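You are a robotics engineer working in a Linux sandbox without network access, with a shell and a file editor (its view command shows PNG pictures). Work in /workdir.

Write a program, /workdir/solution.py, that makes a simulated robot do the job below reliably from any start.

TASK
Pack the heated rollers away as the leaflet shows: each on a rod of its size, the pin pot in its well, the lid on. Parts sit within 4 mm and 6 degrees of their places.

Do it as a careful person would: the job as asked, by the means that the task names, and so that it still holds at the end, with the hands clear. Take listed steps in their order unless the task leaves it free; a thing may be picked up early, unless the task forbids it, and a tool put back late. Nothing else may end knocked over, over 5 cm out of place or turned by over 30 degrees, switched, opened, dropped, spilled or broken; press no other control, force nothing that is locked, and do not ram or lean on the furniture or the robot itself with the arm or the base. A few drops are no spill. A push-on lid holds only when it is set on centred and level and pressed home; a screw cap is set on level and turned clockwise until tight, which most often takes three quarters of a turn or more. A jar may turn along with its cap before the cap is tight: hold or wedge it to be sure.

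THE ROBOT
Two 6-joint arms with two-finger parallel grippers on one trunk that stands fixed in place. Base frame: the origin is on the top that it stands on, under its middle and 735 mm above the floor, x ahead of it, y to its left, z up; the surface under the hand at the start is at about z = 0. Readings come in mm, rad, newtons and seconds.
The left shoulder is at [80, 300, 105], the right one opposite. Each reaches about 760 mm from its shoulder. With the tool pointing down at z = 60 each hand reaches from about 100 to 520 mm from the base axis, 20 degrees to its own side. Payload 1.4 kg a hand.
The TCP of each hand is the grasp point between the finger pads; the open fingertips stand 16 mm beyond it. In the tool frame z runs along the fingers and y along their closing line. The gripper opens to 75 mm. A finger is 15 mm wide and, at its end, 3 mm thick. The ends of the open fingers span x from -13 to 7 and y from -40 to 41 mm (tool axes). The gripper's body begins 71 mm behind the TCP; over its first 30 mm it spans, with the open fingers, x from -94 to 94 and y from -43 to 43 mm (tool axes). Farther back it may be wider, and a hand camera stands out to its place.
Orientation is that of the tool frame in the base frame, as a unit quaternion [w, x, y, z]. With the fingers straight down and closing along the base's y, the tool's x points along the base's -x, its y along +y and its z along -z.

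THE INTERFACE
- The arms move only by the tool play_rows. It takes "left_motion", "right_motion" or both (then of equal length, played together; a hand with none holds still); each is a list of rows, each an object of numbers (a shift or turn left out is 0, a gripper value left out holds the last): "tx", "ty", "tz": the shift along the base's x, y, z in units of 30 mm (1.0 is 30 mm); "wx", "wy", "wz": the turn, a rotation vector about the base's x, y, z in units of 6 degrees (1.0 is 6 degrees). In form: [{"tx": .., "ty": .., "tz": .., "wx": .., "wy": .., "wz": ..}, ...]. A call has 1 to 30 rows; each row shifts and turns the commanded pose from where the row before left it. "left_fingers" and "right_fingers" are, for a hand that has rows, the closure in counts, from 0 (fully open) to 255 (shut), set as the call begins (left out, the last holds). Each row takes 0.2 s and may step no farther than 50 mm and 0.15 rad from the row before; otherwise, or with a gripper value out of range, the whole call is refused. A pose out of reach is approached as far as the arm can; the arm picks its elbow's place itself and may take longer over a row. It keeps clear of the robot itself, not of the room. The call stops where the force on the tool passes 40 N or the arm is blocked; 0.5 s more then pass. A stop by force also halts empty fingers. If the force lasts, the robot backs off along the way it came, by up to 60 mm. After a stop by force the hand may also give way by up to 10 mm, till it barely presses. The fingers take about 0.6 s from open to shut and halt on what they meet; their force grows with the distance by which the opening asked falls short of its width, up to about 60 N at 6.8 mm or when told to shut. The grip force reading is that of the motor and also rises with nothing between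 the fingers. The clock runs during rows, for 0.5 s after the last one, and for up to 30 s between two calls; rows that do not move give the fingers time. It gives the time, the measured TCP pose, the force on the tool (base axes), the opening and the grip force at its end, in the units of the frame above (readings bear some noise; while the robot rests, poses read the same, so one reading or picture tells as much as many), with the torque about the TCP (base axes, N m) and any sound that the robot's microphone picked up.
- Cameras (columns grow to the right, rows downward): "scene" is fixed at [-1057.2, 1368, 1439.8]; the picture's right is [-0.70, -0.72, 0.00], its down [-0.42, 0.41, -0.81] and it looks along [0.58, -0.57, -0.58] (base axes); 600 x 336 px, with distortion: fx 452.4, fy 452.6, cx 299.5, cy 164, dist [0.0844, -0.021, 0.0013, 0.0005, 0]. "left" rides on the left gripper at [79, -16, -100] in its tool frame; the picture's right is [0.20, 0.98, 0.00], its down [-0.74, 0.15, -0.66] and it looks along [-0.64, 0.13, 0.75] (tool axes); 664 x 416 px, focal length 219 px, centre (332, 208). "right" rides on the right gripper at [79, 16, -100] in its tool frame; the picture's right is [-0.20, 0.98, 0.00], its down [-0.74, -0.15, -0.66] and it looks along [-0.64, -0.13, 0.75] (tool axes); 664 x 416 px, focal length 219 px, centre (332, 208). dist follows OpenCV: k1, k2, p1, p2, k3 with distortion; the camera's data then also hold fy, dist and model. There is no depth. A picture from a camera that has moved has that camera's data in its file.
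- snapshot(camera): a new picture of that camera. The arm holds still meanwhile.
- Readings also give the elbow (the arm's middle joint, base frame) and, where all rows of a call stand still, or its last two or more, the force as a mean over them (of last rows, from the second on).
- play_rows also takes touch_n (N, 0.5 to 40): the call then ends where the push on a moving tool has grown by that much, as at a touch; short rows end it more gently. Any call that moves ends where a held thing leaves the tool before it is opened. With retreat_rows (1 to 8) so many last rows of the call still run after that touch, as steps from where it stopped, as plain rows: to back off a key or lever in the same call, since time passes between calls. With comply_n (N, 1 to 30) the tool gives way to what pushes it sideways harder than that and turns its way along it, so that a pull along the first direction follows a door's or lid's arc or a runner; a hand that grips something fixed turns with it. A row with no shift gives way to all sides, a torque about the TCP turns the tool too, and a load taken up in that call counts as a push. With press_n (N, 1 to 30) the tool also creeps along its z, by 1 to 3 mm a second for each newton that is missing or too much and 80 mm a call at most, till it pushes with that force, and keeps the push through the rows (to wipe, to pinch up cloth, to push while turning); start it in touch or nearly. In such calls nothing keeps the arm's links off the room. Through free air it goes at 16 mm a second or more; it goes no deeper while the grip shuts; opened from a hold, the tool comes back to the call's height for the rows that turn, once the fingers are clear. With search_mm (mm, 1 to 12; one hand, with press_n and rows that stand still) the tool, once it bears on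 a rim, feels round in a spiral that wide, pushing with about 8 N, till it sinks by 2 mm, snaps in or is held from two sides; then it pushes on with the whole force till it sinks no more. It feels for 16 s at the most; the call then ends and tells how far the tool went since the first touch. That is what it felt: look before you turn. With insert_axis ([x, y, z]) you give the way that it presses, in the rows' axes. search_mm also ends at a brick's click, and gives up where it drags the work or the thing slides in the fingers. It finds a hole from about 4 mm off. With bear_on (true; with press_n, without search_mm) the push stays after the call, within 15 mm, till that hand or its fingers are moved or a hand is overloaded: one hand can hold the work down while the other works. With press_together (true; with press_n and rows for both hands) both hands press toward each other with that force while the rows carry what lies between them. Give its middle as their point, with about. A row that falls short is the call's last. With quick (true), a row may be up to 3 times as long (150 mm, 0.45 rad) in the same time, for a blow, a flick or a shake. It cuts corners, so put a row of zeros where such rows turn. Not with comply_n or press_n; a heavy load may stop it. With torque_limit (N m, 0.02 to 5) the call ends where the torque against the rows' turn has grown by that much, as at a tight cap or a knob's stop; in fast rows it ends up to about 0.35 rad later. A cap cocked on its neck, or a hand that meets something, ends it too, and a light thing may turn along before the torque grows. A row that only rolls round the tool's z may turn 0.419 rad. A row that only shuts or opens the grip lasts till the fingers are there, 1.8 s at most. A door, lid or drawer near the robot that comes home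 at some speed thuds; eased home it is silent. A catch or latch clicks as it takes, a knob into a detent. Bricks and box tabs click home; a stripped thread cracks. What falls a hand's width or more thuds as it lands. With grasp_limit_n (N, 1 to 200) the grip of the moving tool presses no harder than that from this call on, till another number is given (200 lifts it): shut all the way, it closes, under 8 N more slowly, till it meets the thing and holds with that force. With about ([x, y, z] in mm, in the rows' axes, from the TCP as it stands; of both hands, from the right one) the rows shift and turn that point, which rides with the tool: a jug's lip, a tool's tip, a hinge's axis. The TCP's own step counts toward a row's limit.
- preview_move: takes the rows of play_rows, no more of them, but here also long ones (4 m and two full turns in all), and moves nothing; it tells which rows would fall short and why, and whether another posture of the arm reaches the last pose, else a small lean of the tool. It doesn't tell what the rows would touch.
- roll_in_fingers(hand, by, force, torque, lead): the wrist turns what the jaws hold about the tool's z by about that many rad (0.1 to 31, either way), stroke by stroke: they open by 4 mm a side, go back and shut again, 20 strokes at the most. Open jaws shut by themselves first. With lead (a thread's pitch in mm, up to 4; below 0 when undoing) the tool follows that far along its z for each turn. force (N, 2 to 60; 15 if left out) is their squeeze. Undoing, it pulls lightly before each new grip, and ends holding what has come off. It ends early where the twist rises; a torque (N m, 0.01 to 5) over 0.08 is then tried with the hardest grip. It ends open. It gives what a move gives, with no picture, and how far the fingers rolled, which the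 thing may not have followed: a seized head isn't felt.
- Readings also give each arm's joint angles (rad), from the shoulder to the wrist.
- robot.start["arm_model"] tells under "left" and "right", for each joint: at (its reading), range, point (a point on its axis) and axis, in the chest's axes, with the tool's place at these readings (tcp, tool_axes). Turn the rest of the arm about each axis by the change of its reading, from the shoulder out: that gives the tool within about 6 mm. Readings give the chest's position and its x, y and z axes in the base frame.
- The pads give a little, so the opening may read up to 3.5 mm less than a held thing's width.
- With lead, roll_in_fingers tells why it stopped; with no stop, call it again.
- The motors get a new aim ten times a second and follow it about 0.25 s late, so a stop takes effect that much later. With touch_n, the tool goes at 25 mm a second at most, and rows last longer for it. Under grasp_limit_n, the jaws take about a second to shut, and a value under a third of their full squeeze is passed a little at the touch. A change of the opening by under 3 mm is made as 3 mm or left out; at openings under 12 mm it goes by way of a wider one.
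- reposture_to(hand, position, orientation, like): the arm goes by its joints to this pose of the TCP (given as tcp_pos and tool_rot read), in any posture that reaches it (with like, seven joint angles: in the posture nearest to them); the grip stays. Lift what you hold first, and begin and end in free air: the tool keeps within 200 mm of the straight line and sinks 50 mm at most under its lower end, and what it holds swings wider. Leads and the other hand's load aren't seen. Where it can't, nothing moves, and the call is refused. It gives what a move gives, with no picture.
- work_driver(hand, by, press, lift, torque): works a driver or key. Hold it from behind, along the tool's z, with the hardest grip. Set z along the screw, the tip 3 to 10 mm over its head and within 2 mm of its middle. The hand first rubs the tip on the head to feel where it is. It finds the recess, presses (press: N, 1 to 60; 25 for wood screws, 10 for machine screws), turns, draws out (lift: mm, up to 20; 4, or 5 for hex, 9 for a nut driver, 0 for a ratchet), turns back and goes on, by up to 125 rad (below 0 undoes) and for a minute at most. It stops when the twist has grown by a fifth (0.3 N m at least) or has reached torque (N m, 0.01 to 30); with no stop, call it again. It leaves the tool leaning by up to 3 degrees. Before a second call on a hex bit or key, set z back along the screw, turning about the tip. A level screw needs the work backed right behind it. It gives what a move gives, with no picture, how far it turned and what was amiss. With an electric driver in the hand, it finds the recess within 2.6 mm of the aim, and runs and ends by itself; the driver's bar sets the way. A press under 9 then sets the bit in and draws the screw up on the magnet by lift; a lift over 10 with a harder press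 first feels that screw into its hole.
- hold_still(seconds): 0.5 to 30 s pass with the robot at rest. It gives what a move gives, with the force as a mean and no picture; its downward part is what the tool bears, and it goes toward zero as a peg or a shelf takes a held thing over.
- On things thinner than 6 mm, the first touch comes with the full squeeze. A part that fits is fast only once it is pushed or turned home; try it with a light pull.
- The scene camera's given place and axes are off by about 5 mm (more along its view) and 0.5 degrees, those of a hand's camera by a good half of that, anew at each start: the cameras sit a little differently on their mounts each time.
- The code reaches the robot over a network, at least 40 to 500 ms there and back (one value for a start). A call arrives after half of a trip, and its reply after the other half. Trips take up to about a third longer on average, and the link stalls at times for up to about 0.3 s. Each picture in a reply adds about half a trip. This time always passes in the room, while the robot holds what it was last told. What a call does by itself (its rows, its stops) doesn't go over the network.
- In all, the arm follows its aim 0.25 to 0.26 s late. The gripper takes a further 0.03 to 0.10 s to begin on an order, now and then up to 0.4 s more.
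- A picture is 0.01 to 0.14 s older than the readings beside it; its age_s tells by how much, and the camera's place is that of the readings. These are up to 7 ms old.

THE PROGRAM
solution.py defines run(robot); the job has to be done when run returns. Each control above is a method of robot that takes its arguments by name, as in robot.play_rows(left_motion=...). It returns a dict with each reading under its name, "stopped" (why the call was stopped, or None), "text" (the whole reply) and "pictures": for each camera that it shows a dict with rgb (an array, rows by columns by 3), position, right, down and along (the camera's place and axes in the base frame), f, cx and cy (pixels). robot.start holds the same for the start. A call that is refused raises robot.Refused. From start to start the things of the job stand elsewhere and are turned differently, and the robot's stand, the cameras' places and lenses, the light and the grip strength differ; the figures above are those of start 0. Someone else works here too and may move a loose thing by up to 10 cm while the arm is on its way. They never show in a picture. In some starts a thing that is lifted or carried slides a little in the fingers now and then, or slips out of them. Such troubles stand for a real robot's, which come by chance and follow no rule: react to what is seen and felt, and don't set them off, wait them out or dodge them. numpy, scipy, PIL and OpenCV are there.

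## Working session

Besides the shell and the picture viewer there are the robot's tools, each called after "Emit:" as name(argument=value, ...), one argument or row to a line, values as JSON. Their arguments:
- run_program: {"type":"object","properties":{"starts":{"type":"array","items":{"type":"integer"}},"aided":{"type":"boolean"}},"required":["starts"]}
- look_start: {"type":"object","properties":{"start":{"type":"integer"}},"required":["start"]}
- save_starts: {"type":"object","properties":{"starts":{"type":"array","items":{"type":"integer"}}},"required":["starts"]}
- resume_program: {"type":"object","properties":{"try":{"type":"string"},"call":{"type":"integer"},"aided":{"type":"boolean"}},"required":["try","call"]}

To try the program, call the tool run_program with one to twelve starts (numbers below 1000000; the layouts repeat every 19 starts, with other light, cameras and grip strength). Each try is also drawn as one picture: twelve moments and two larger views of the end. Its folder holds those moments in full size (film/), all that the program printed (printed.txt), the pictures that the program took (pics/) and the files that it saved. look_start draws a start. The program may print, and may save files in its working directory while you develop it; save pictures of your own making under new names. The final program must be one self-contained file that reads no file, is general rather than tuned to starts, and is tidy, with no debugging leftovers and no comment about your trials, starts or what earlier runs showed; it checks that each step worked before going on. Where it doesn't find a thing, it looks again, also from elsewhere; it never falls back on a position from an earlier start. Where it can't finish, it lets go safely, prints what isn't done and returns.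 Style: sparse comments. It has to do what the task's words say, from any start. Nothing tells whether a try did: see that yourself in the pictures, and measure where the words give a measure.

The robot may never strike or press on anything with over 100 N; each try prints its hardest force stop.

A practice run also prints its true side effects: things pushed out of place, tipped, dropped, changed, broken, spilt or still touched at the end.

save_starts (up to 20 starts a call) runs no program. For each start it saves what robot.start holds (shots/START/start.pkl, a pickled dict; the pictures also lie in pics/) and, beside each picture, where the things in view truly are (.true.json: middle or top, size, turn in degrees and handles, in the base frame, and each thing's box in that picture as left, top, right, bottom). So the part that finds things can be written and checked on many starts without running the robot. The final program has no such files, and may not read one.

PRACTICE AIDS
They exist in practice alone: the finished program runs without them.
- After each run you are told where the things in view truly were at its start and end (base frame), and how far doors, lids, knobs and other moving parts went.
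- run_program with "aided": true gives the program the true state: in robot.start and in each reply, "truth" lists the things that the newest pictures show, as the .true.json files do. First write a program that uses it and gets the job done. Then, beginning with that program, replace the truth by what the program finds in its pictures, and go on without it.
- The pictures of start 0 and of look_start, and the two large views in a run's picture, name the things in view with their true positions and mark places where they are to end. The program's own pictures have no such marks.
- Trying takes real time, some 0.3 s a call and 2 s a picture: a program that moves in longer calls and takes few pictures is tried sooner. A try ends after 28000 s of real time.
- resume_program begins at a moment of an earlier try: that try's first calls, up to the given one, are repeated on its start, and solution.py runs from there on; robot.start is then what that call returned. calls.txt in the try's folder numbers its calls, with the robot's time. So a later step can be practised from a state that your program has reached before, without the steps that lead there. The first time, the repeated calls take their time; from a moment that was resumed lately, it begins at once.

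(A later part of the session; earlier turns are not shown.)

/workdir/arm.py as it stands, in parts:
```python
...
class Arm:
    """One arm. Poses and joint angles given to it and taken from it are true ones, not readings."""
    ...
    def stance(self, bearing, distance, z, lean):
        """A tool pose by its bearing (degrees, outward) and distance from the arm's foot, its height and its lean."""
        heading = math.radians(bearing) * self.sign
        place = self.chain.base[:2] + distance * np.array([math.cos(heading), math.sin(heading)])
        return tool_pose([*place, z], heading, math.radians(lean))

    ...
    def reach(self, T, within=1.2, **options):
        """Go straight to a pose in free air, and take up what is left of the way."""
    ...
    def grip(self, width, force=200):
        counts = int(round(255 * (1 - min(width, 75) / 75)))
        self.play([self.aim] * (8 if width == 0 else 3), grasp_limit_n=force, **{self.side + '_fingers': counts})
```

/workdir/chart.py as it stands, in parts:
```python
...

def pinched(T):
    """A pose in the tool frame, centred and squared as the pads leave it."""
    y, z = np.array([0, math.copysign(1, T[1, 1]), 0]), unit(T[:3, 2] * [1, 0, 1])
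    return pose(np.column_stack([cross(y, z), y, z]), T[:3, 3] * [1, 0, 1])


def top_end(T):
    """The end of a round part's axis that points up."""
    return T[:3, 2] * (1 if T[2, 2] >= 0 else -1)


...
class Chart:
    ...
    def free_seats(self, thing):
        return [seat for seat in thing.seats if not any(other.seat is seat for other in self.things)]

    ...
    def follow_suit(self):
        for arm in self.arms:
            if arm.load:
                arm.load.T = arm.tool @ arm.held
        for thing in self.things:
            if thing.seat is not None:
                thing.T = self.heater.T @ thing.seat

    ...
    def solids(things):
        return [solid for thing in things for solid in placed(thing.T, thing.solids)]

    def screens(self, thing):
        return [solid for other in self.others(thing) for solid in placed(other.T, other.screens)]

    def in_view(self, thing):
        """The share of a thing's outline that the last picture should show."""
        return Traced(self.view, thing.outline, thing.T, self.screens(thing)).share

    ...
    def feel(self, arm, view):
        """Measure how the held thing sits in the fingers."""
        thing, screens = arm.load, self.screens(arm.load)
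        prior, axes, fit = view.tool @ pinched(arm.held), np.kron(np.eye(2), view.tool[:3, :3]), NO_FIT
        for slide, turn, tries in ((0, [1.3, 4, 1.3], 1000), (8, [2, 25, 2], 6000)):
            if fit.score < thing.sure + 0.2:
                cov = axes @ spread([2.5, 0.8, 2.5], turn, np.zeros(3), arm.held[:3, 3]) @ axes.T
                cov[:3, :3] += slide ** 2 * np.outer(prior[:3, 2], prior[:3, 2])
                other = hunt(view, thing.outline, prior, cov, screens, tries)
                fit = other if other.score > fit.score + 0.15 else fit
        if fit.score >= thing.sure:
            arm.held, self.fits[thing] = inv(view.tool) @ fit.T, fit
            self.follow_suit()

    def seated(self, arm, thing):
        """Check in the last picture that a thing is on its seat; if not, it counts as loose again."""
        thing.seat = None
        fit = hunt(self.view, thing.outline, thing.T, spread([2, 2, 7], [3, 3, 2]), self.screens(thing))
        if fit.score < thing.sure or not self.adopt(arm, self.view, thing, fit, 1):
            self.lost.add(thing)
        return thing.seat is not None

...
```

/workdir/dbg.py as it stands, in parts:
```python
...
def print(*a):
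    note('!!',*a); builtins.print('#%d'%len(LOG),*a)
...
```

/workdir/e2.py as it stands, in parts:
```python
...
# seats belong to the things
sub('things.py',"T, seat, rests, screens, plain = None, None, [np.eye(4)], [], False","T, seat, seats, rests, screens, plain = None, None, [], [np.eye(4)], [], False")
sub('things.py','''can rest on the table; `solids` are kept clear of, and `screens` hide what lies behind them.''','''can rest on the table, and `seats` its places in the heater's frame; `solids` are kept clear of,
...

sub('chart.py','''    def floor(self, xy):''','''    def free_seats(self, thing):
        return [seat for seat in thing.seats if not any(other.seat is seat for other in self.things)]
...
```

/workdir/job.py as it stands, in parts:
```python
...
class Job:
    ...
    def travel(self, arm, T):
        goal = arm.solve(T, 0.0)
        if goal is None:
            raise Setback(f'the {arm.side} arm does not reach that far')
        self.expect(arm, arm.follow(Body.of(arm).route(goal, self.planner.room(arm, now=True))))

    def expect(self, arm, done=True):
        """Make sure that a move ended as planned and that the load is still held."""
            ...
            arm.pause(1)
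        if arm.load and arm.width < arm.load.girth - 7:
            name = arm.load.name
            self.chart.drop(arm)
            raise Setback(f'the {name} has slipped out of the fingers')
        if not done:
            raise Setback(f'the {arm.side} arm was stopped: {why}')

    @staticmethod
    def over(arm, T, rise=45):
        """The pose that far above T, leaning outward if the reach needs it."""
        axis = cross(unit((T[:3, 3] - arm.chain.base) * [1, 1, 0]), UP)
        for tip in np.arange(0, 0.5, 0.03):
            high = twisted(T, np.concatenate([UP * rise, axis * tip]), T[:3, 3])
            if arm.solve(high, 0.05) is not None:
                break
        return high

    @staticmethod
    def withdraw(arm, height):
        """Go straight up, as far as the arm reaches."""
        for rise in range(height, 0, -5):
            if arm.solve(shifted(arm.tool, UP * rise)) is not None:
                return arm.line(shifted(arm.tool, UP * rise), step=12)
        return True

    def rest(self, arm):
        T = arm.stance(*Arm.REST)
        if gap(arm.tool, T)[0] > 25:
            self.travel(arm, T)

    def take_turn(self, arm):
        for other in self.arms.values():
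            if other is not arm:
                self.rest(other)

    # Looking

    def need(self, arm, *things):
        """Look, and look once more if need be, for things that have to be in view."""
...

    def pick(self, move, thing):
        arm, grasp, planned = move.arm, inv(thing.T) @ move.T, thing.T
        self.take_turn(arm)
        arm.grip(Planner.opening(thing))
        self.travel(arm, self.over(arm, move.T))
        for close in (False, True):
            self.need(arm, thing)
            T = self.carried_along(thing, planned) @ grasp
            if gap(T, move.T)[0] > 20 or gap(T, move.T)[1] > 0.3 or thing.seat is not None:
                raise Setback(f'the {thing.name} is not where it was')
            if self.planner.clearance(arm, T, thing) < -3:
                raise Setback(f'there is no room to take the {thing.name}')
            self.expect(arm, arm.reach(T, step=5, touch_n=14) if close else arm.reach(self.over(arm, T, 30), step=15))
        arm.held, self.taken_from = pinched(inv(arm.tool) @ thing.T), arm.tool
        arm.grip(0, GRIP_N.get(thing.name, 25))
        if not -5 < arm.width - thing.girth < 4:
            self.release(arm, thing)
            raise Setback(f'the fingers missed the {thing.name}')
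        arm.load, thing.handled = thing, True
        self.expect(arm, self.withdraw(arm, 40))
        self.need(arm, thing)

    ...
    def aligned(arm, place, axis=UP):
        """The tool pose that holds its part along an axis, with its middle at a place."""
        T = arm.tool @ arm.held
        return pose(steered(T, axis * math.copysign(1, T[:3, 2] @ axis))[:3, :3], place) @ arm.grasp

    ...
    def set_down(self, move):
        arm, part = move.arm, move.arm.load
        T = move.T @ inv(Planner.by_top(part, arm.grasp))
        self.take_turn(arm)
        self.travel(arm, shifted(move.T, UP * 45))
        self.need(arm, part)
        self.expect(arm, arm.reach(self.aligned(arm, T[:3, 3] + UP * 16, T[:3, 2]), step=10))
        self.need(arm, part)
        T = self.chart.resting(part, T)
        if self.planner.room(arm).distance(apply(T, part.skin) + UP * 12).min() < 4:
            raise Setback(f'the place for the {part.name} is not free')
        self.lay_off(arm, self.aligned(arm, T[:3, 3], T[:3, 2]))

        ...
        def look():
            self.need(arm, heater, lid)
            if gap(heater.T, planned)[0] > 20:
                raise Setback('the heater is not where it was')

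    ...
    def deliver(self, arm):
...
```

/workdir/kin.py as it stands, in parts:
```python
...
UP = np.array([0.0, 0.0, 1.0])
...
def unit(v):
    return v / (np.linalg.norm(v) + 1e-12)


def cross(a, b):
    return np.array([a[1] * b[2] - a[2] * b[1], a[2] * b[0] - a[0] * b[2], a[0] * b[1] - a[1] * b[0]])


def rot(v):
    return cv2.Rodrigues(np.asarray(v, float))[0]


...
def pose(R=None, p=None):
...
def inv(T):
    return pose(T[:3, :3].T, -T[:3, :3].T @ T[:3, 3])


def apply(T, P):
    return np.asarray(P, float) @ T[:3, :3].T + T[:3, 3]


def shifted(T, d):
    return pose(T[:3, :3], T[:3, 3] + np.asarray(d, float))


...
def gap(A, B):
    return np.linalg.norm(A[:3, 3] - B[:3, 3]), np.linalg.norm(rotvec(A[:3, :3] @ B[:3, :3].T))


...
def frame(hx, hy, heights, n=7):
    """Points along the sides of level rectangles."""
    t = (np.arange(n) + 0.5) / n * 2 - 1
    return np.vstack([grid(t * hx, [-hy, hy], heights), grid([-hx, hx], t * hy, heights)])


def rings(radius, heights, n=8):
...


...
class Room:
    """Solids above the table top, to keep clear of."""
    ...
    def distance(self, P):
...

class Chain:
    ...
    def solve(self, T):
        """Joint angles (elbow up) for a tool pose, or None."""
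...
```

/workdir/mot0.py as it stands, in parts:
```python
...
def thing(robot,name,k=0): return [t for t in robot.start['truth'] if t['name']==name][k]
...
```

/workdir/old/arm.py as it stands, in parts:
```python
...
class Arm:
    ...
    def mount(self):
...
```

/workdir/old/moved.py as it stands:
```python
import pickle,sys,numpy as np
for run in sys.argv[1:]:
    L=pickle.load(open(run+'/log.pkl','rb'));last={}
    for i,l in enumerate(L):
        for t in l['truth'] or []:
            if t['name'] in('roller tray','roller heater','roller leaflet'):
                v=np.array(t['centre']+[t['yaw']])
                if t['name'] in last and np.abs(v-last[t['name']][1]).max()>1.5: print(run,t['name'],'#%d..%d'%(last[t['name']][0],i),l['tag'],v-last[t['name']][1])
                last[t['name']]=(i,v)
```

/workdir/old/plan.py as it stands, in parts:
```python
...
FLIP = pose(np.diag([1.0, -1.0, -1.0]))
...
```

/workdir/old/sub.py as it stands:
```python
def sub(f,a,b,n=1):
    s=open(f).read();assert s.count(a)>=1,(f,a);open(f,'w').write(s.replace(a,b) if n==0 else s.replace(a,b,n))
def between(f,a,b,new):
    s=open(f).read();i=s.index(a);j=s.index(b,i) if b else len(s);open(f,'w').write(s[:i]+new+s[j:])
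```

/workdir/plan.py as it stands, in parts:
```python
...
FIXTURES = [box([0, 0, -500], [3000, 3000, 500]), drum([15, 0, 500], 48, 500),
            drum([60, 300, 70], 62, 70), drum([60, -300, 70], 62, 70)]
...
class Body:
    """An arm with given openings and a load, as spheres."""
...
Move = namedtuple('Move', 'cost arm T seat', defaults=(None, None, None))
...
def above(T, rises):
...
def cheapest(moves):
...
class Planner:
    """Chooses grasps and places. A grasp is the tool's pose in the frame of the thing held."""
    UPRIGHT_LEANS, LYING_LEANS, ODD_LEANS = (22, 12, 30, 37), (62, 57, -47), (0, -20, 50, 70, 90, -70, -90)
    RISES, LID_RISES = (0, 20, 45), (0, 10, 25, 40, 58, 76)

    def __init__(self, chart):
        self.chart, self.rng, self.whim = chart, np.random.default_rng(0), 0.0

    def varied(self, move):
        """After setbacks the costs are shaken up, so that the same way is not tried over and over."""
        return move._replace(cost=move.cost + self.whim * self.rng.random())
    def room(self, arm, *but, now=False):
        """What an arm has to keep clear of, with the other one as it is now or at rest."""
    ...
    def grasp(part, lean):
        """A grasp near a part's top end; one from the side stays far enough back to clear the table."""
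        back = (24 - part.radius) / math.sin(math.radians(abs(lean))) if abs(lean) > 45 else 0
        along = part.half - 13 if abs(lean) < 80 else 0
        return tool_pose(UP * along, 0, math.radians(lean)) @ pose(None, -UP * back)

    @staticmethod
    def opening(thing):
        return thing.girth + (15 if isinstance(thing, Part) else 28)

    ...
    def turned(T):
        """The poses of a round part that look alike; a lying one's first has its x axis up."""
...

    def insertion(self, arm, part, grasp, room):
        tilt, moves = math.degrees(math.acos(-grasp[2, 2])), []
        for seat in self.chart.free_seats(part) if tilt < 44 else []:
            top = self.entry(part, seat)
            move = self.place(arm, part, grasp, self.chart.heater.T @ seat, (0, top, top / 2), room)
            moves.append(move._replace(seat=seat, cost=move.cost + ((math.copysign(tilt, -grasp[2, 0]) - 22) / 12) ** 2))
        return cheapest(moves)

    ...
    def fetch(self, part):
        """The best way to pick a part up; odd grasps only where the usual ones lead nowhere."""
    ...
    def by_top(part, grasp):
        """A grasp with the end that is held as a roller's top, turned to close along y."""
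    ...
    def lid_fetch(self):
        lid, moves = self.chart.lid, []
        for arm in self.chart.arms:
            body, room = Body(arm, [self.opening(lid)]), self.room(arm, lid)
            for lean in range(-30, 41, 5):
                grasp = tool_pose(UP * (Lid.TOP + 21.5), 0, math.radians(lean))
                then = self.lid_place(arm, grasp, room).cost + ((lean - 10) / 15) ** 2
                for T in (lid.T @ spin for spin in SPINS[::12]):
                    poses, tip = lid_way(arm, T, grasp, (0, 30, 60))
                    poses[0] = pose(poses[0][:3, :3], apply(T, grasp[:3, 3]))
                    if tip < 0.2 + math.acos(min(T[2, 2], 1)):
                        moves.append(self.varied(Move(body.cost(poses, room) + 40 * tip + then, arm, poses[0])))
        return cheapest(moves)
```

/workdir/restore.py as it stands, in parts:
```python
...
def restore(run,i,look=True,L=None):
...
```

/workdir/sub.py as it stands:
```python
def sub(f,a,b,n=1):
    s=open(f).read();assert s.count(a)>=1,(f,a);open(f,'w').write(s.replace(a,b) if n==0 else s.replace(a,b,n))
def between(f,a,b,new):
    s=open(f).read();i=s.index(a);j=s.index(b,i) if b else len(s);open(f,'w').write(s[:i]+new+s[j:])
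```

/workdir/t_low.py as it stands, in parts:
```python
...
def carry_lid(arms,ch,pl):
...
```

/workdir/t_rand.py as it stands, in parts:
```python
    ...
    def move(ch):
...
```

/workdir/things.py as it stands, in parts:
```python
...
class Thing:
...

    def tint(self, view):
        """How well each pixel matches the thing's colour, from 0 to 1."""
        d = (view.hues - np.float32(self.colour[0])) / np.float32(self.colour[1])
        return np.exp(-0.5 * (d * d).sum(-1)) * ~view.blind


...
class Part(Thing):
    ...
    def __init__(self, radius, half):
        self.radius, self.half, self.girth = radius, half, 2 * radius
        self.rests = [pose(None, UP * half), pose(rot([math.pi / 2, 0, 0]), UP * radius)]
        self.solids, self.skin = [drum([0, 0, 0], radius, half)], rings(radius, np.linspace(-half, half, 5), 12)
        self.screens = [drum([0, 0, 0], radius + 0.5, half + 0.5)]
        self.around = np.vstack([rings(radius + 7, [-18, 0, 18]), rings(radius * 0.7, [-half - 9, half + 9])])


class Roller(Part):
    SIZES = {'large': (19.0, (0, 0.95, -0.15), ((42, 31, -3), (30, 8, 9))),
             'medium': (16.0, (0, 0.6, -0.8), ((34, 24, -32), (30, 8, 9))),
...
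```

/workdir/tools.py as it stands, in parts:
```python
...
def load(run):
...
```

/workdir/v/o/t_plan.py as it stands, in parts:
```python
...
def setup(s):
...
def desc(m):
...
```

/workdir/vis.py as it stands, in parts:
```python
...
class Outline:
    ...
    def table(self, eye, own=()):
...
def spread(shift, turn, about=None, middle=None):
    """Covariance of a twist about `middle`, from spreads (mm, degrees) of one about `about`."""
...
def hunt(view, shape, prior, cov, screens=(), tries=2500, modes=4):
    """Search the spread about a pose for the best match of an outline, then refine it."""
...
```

View /workdir/v/a.png

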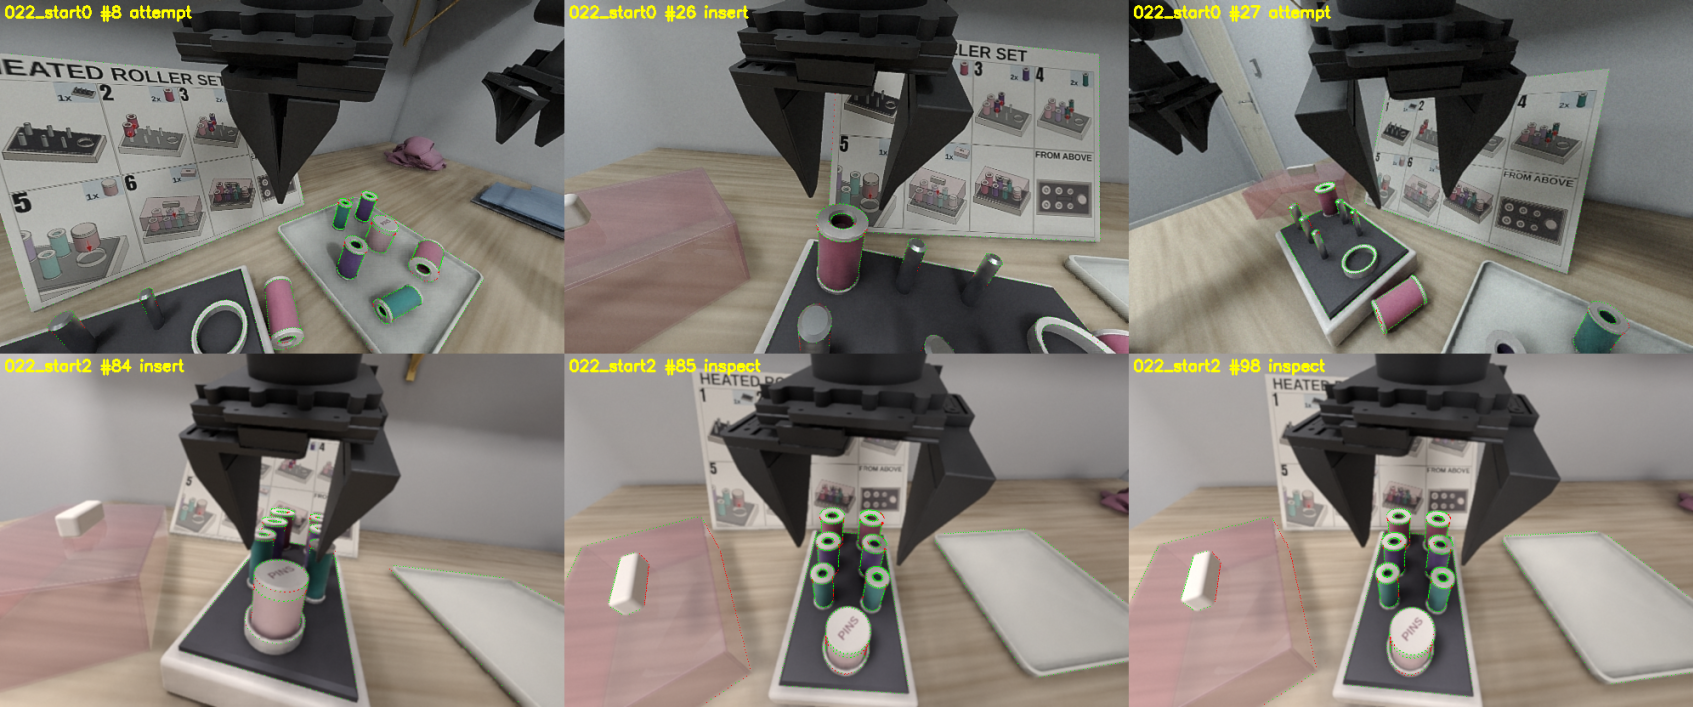

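```bash
cd /workdir && cat > t_heater.py <<'E'
from t_low import *
import sys
rng=np.random.default_rng(int(sys.argv[1]))
for k in range(int(sys.argv[2])):
    s=rng.integers(19);arms,ch,pl=setup(s);H0=ch.heater.T;skin=frame(125,74,[5,30],12)
    for _ in range(200):
        a=rng.uniform(0,7);T=shifted(H0@pose(rot(UP*rng.uniform(-.3,.3))),rng.uniform(70,100)*np.array([np.cos(a),np.sin(a),0]))
        if Room(FIXTURES[1:]+ch.solids([ch.lid,ch.leaflet,ch.tray])).distance(apply(T,skin)).min()>8: break
    ch.heater.T=T;bad=[]
    rooms={a:pl.room(a,*ch.parts) for a in arms}
    for part in ch.parts:
        rooms={a:pl.room(a,*[p for p in ch.parts if p.seat is None]) for a in arms}
        m=cheapest(pl.insertion(a,part,pl.grasp(part,lean),rooms[a]) for a in arms for lean in pl.UPRIGHT_LEANS)
        if m.cost==math.inf: bad.append(part.name)
        part.seat=m.seat if m.seat is not None else ch.free_seats(part)[0];ch.follow_suit()
    for a in arms: a.q=a.chain.solve(a.stance(*Arm.REST))
    r=carry_lid(arms,ch,pl)
    if bad or r.startswith('NO'): print(s,'heater %d %d %d'%(*T[:2,3],np.degrees(np.arctan2(T[1,0],T[0,0]))),bad,r[:10])
print('done')
E
time (timeout 560 python -u t_heater.py 1 50 > v/r1.txt 2>&1 & timeout 560 python -u t_heater.py 2 50 > v/r2.txt 2>&1; wait); cat v/r1.txt v/r2.txt; python moved.py 2>&1 | tail -20 | cut -c1-200
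```

```text
done
done
real	3m28.233s
user	6m38.319s
sys	0m1.716s
```

```bash
cd /workdir && grep -A45 DROP runs/022_start4/log.txt | grep -E '^#|!!' | cut -c1-140 | head -24; grep -A50 DROP runs/022_start9/log.txt | grep -E '^#|!!' | cut -c1-140 | head -24; python multi.py 022_start4:77,78,80 022_start9:61,62,64
```

```text
!! DROP ['pin pot', 'insert travel', 0, 0.4] pin pot [ 306.2 -105.6  156.3]
!! Setback: the pin pot has slipped out of the fingers.
#72 attempt r  LOST pin
#73 attempt l  
#74 pick r  pin 0.55/56 [ 254.7 -146.4   24.7] tru[ 256. -146.   24.] 
#75 pick r  pin 0.53/52 [ 253.9 -146.5   24.9] tru[ 256. -146.   24.] 
#76 pick r  pin 0.54/30 [ 254.7 -151.8   65.5] tru[ 258. -151.   63.] inhand [-10.8  -0.2  13.6] [48.6  0.3] 
#77 set_down r  pin 0.52/15 [ 288.1 -119.4   99.3] tru[ 296. -121.   77.] inhand [13.3 -0.1  0.5] [30.8  0.1] 
#78 set_down r  pin pot MISSING 
#79 set_down r  pin pot MISSING 
!! Setback: the pin pot cannot be seen where expected.
#80 set_down r  pin 0.42/21 [ 319.6 -159.    42.8] tru[ 332. -159.   52.] inhand [-6.8 -1.1 23.2] [28.  0.] 
#81 set_down r  pin pot MISSING 
#82 set_down r  pin pot MISSING 
!! Setback: the pin pot cannot be seen where expected.
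#83 set_down r  pin pot MISSING 
#84 set_down r  pin 0.41/23 [ 316.3 -151.8   73.7] tru[ 326. -154.   84.] inhand [-6.4 -1.5 24.6] [24.5  0.6] 
!! DROP ['small roller', 'set_down travel', 0, 0.6] small roller [ 315.5 -204.2  161.7]
!! Setback: the small roller has slipped out of the fingers.
#60 attempt r  LOST sma
#61 attempt r  
#62 pick r  small roller MISSING LOST sma
#63 pick r  small roller MISSING LOST sma
!! Setback: the small roller cannot be seen where expected.
#64 attempt r  
#65 pick r  small roller MISSING LOST sma
#66 pick r  small roller MISSING LOST sma
!! Setback: the small roller cannot be seen where expected.
#67 attempt r  
#68 pick r  small roller MISSING LOST sma
#69 pick r  small roller MISSING LOST sma
!! Setback: the small roller cannot be seen where expected.
#70 attempt r  
#71 pick r  small roller MISSING LOST sma
#72 pick r  small roller MISSING LOST sma
!! Setback: the small roller cannot be seen where expected.
#73 attempt r  
#74 pick r  small roller MISSING LOST sma
#75 pick r  small roller MISSING LOST sma
!! Setback: the small roller cannot be seen where expected.
```

View /workdir/v/a.png

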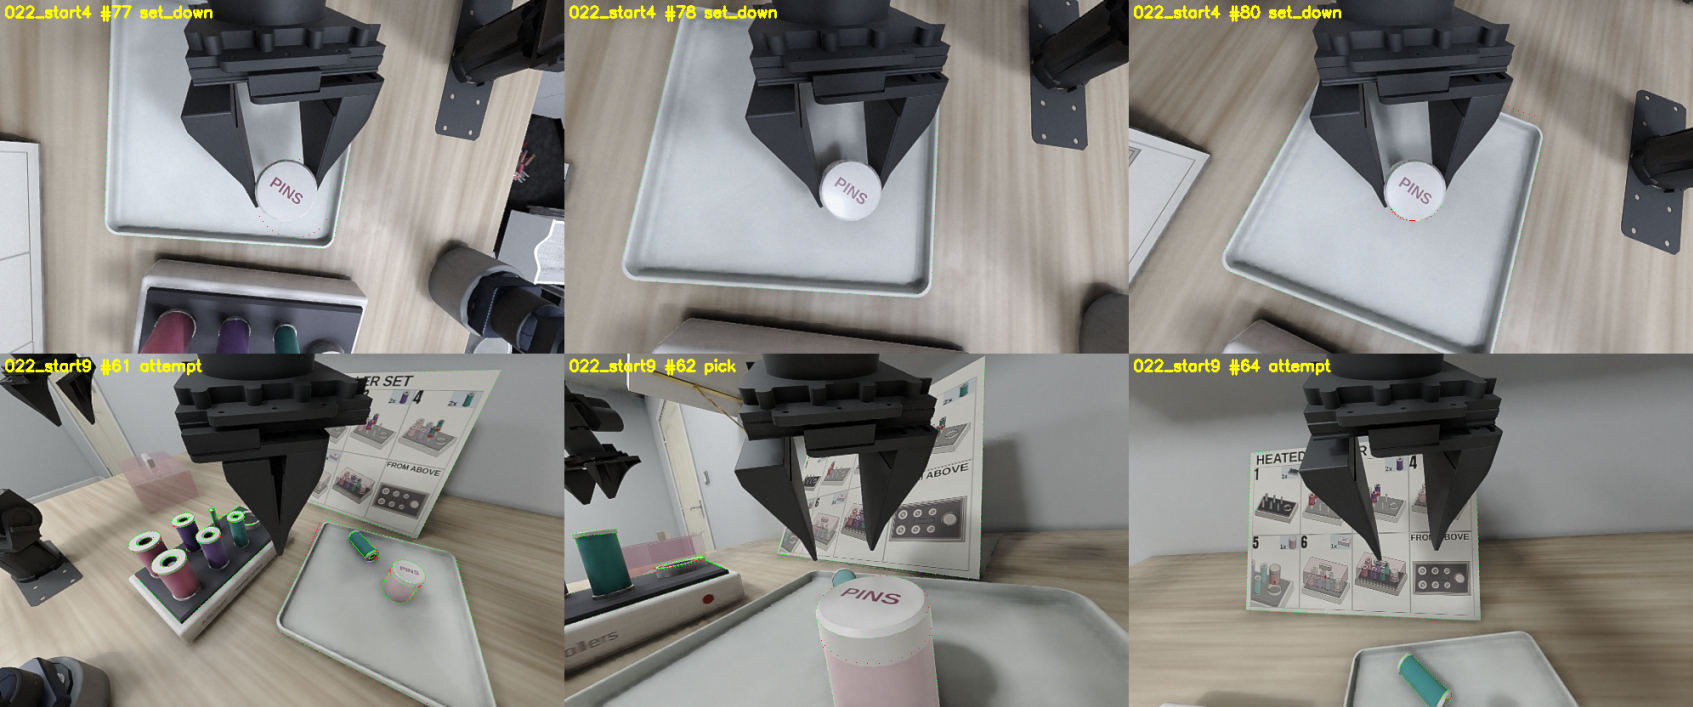

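```bash
cd /workdir && grep -E '^#7[2-5] ' runs/016_start37/log.txt | cut -c1-150; cat > e_.py <<'E'
from sub import *
sub('chart.py',"fit = other if other.score > fit.score + 0.15 else fit","fit = other if other.score > fit.score + 0.15 and other.mass > thing.least + slide else fit")
sub('chart.py',"""        fit = hunt(self.view, thing.outline, thing.T, spread([2, 2, 7], [3, 3, 2]), self.screens(thing))
""","""        home, fit = (hunt(self.view, thing.outline, thing.T, cov, self.screens(thing))
                     for cov in (spread(0.7, 0.7), spread([2, 2, 7], [3, 3, 2])))
        fit = home if home.score > fit.score - 0.04 else fit
""")
E
python e_.py; cat > t_seat.py <<'E'
from restore import *
import sys,glob,collections
R=collections.defaultdict(list)
for run in [r for a in sys.argv[1:] for r in sorted(glob.glob('runs/'+a+'*'))]:
    L=load(run)
    for i,l in enumerate(L):
        st=l['state']
        if l['tag'] not in('inspect','insert','cover') or any(k is not None for k in st['load']): continue
        job,arm=restore(run,i,True,L);c=job.chart
        new=[k for k,s in enumerate(st['seat']) if s is not None and (l['tag']=='inspect' and c.in_view(c.things[k])>.5 or L[i-1]['state']['seat'][k] is None)]
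        for k in new:
            th=c.things[k];seat=th.seat;th.seat=None;out=[]
            for dz in (0,7):
                T=shifted(th.T,-UP*dz)
                home,fit=(hunt(c.view,th.outline,T,cov,c.screens(th)) for cov in (spread(.7,.7),spread([2,2,7],[3,3,2])))
                ok=lambda f:f.score>=th.sure and gap(f.T,T)[0]<4 and abs(f.T[2,2])>np.cos(.09)
                out+=[ok(fit)]+[ok(home if home.score>fit.score-m else fit) for m in (.04,.08)]
            th.seat=seat;R[l['tag'],th.name.split()[-1]].append(out)
for k,v in R.items(): print(k,len(v),np.sum(v,0))
E
(timeout 570 python t_seat.py 022 016_start2 & timeout 570 python t_seat.py 018 017; wait)
```

```text
#72 pick r  pin 0.53/54 [ 342.9 -239.3   30.5] tru[ 341. -237.   31.] 
#73 pick r  pin 0.40/32 [ 347.6 -239.9   56.1] tru[ 348. -238.   51.] inhand [16.4 -0.1 24.4] [-33.8   0.3] 
#74 set_down r  pin 0.55/50 [220.7  24.1  63.6] tru[218.  19.  62.] inhand [16.9 -0.2 30. ] [-22.4  -0.3] 
#75 set_down r  pin 0.66/62 [214.2  22.   42.5] tru[213.  19.  42.] inhand [18.4 -0.2 29.2] [-18.9  -0.1] 
('insert', 'roller') 48 [48 48 48  0  0  0]
('insert', 'pot') 8 [8 8 8 0 0 0]
('inspect', 'roller') 66 [66 66 66  0  2 23]
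('cover', 'lid') 8 [8 8 8 0 0 0]
('inspect', 'pot') 11 [11 11 11  0  0  2]
('insert', 'roller') 46 [46 46 46  0  0  0]
('insert', 'pot') 11 [10 10 10  0  0  0]
('inspect', 'roller') 56 [56 56 56  0  2 12]
('inspect', 'pot') 10 [ 8  9 10  0  0  0]
('cover', 'lid') 7 [7 7 7 0 0 0]
```

```bash
cd /workdir && cat > e_.py <<'E'
from sub import *
sub('chart.py',"fit.score - 0.04 else fit","fit.score - 0.05 else fit")
between('chart.py','def pinched(T):','def top_end','''def pinched(T):
    """A pose in the tool frame, centred and squared as the pads leave it."""
    across = 2 if abs(T[1, 2]) > 0.7 else 1
    axes = {k: np.array([0, math.copysign(1, T[1, k]), 0]) if k == across else unit(T[:3, k] * [1, 0, 1]) for k in (1, 2)}
    return pose(np.column_stack([cross(axes[1], axes[2]), axes[1], axes[2]]), T[:3, 3] * [1, 0, 1])


''')
sub('things.py','''    def tint(self, view):
        """How well each''','''    def span(self, grasp):
        """The width between the fingers in a grasp."""
        return self.girth

    def tint(self, view):
        """How well each''')
sub('things.py','''rings(radius * 0.7, [-half - 9, half + 9])])
''','''rings(radius * 0.7, [-half - 9, half + 9])])

    def span(self, grasp):
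        return 2 * self.half if abs(grasp[2, 1]) > 0.7 else self.girth
''')
sub('plan.py',"ODD_LEANS = (22, 12, 30, 37), (62, 57, -47), (0, -20, 50, 70, 90, -70, -90)","ODD_LEANS = (22, 12, 30, 37), (62, 57, -47), (0, -20, 50, 70, 90, -70, -90, None)")
sub('plan.py','''        """A grasp near a part's top end; one from the side stays far enough back to clear the table."""
''','''        """A grasp near a part's top end, far enough back to clear the table; with no lean, one by both ends."""
        if lean is None:
            return pose(np.array([[0, 0, -1], [-1, 0, 0], [0, 1, 0]]), [24 - part.radius, 0, 0])
''')
between('plan.py','    def opening(','    @staticmethod\n    def entry','''    def opening(thing, grasp):
        return min(thing.span(grasp) + (15 if isinstance(thing, Part) else 28), 75)

''')
between('plan.py','    def pick(','    def insertion(','''    @staticmethod
    def blinded(arm, tool, T, room):
        """Whether something stands between the camera and a part on the way down to a grasp."""
        sight = np.linspace(apply(tool, arm.mount[:3, 3]) + UP * 35, T[:3, 3], 16)[:-2]
        return room.distance(sight).min() < 3

    def pick(self, arm, part, T, lean, room):
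        grasp = self.grasp(part, lean)
        body, moves = Body(arm, [self.opening(part, grasp), part.span(grasp)]), []
        ends = [T] if isinstance(part, Pot) and lean not in self.ODD_LEANS else [T, T @ FLIP]
        for tool in (like @ grasp for end in ends for like in self.turned(end)):
            if tool[2, 2] < -0.65 and abs(tool[2, 1]) < 0.55:
                cost = body.cost(above(tool, self.RISES), room) + 3 * tool[2, 1] ** 2 + 8 * self.blinded(arm, tool, T, room)
                moves.append(self.varied(Move(cost, arm, tool)))
        return cheapest(moves)

    def place(self, arm, part, grasp, T, rises, room):
        body, tools = Body(arm, [part.span(grasp) + 10, part.span(grasp)]), [like @ grasp for like in self.turned(T)]
        return cheapest(self.varied(Move(body.cost(above(tool, rises), room), arm, tool))
                        for tool in tools if tool[2, 2] < -0.2 and abs(tool[2, 1]) < 0.2)

''')
sub('plan.py',"Body(arm, [self.opening(lid)])","Body(arm, [self.opening(lid, None)])")
sub('job.py',"arm.grip(Planner.opening(thing))","arm.grip(Planner.opening(thing, grasp))")
sub('job.py',"if not -5 < arm.width - thing.girth < 4:","if not -5 < arm.width - thing.span(grasp) < 4:")
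sub('job.py','''        self.travel(arm, shifted(move.T, UP * 45))
        self.need(arm, part)
        self.expect(arm, arm.reach(self.aligned(arm, T[:3, 3] + UP * 16, T[:3, 2]), step=10))
        self.need(arm, part)
''','''        self.travel(arm, shifted(move.T, UP * 45))
        self.chart.look(arm)
        self.expect(arm, arm.reach(self.aligned(arm, T[:3, 3] + UP * 16, T[:3, 2]), step=10))
        self.chart.look(arm)
''')
E
python e_.py; cat > e_.py <<'E'
from restore import *
from t_plan import desc
import time
L=load('runs/022_start0')
job,arm=restore('runs/022_start0',27,True,L);c=job.chart;pl=job.planner;part=c.parts[0];t=time.time()
m=pl.fetch(part);print(desc(m),time.time()-t)
if m.arm:
    print(inv(part.T)@m.T);a=m.arm;a.load=part;a.held=pinched(inv(m.T)@part.T);a.width=62;print(a.held-inv(m.T)@part.T);t=time.time();d=pl.deliver(a);print(desc(d),d.T@inv(pl.by_top(part,a.grasp)),time.time()-t)
L=load('runs/022_start9')
job,arm=restore('runs/022_start9',61,True,L);c=job.chart;pl=job.planner;part=[p for p in c.parts if p.seat is None][0];t=time.time()
m=pl.fetch(part);print(part.name,desc(m),time.time()-t,pl.blinded(m.arm,m.T,part.T,pl.room(m.arm,part)))
E
python e_.py; (python t_plan.py 0 1 2 3 4 5 6 7 8 > v/r1.txt & python t_plan.py 9 10 11 12 13 14 15 16 17 18 > v/r2.txt; wait); cat v/r1.txt v/r2.txt | sed -E 's/\([-0-9,]*\)//g'
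```

```text
l-0/17.7 0.8274095058441162
[[-1.  0. -0.  0.]
 [ 0.  0. -1.  5.]
 [-0. -1. -0.  0.]
 [ 0.  0.  0.  1.]]
[[ 0. -0.  0.  0.]
 [-0. -0.  0. -0.]
 [ 0.  0.  0.  0.]
 [ 0.  0.  0.  0.]]
l-0/15.6 [[  0.87   0.    -0.5  140.  ]
 [ -0.5   -0.    -0.87 125.  ]
 [ -0.     1.     0.    23.  ]
 [  0.     0.     0.     1.  ]] 0.725705623626709
small roller r43/18.3 0.8596601486206055 True
0 lar:l30/2.6 lar:r-28/9.0>l22/1.8 med:r30/6.0>l22/1.9 med:l22/2.1 sma:r30/3.1 sma:r43/10.6>l22/2.1 pin:r22/2.4 lid l5/6.0 29s
1 lar:l30/2.5 lar:r-28/9.8>l22/1.9 med:r30/2.5 med:l22/2.1 sma:r22/2.4 sma:r-33/8.8>l22/2.3 pin:r30/2.5 lid l20/2.5 22s
2 lar:l22/2.3 lar:r-28/9.5>l22/1.9 med:r37/3.8 med:l22/2.0 sma:r30/2.8 sma:r43/10.0>l22/2.1 pin:l30/2.5 lid l20/2.4 23s
3 lar:r22/2.0 lar:r-28/9.5>l22/2.0 med:r22/2.2 med:l22/2.1 sma:r30/2.9 sma:r43/10.9>l22/2.2 pin:l30/2.7 lid l10/4.6 17s
4 lar:r22/2.3 lar:r-28/9.5>l22/2.0 med:r22/2.2 med:l22/2.2 sma:r22/2.2 sma:r43/10.1>r22/2.3 pin:r22/1.9 lid l25/3.1 17s
5 lar:r30/2.5 lar:r-28/9.2>l22/1.8 med:r37/3.8 med:l22/2.1 sma:l37/4.3 sma:r43/10.5>l22/2.1 pin:l37/3.6 lid l15/4.6 26s
6 lar:r22/2.2 lar:r-28/9.0>l22/2.0 med:r22/2.2 med:r30/2.8 sma:r22/2.3 sma:r-33/7.7>l22/2.1 pin:r30/2.5 lid l20/3.2 23s
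7 lar:r30/2.5 lar:r-28/9.3>l22/1.8 med:r22/2.2 med:r30/2.4 sma:r22/2.2 sma:r-33/8.0>l22/2.2 pin:r22/1.9 lid l15/5.6 19s
8 lar:r22/2.1 lar:r-28/9.7>l22/2.1 med:r22/2.2 med:r22/2.3 sma:r22/2.2 sma:r-33/7.9>r22/2.2 pin:r22/1.9 lid l15/5.2 13s
9 lar:r22/1.9 lar:r-28/9.8>r22/2.0 med:r22/2.1 med:r22/2.0 sma:r22/2.1 sma:r-33/7.8>r22/2.1 pin:r22/1.9 lid l20/4.4 14s
10 lar:l22/2.2 lar:r-28/9.3>l22/1.8 med:r30/3.0 med:l22/2.0 sma:r30/2.6 sma:l43/10.3>l22/2.2 pin:r30/2.5 lid l20/3.0 24s
11 lar:r22/2.0 lar:r-28/9.1>r22/1.9 med:r22/2.0 med:r22/2.0 sma:r22/2.1 sma:r-33/7.9>r22/2.1 pin:r22/2.0 lid l10/4.2 12s
12 lar:r30/2.5 lar:r-28/9.1>l22/2.0 med:r22/2.2 med:l30/2.5 sma:r22/2.2 sma:r-33/8.2>l22/2.1 pin:r22/2.2 lid l25/3.0 21s
13 lar:r22/1.9 lar:r-28/9.6>r22/1.9 med:r22/2.0 med:r22/2.0 sma:r22/2.2 sma:r-33/8.0>r22/2.3 pin:r30/2.7 lid l20/5.2 13s
14 lar:r22/2.0 lar:r-28/8.9>l22/1.9 med:r22/2.1 med:r22/2.2 sma:r22/2.1 sma:r-33/7.7>l22/2.1 pin:r22/2.1 lid l20/3.2 17s
15 lar:l30/2.6 lar:r-28/8.9>l22/1.8 med:r30/3.4 med:l22/2.1 sma:r22/2.5 sma:r43/10.3>l22/2.2 pin:r22/2.0 lid l20/5.5 22s
16 lar:l22/2.1 lar:r-28/9.0>l22/1.9 med:l30/3.1 med:l22/1.9 sma:l22/2.6 sma:l43/10.2>l22/2.1 pin:l22/2.1 lid l20/4.4 28s
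17 lar:r22/2.0 lar:r-28/9.2>l22/2.0 med:r22/2.1 med:r22/2.1 sma:r22/2.1 sma:r-33/7.9>r22/2.1 pin:r22/1.9 lid l20/4.7 12s
18 lar:r22/2.1 lar:r-28/8.8>l22/2.0 med:r22/2.3 med:l30/2.5 sma:r30/2.8 sma:r-33/8.2>l22/2.2 pin:r37/4.5 lid l15/5.3 24s
```

```bash
cd /workdir; ls; wc -l kin.py vis.py things.py arm.py chart.py plan.py job.py dbg.py; cat build.sh
```

```text
arm.py
ba.py
build.sh
chart.py
col.py
dbg.py
e1.py
e2.py
e_.py
exp.py
geo2.py
geo3.py
geo4.py
geo_h.py
geo_l.py
geo_p.py
geo_r.py
job.py
kin.py
kinerr.py
last.py
lay.py
mot0.py
moved.py
multi.py
old
pics
plan.py
rep.py
restore.py
runs
shots
show.py
solution.py
start0
sub.py
t1.py
t_askew.py
t_chart.py
t_d.py
t_feel.py
t_g.py
t_guess.py
t_heater.py
t_lid.py
t_low.py
t_plan.py
t_pot.py
t_rand.py
t_seat.py
t_seek.py
things.py
tools.py
v
vis.py
  201 kin.py
  287 vis.py
  233 things.py
  193 arm.py
  325 chart.py
  346 plan.py
  365 job.py
   80 dbg.py
 2030 total
#!/bin/bash
cd /workdir
{ cat kin.py; for f in vis things arm chart plan job; do sed '1,/^#--/d' $f.py | sed '1i\\'; done; [ "$1" = dev ] && cat dbg.py; } > solution.py
python -c "import ast;ast.parse(open('/workdir/solution.py').read())"; wc -l solution.py
```

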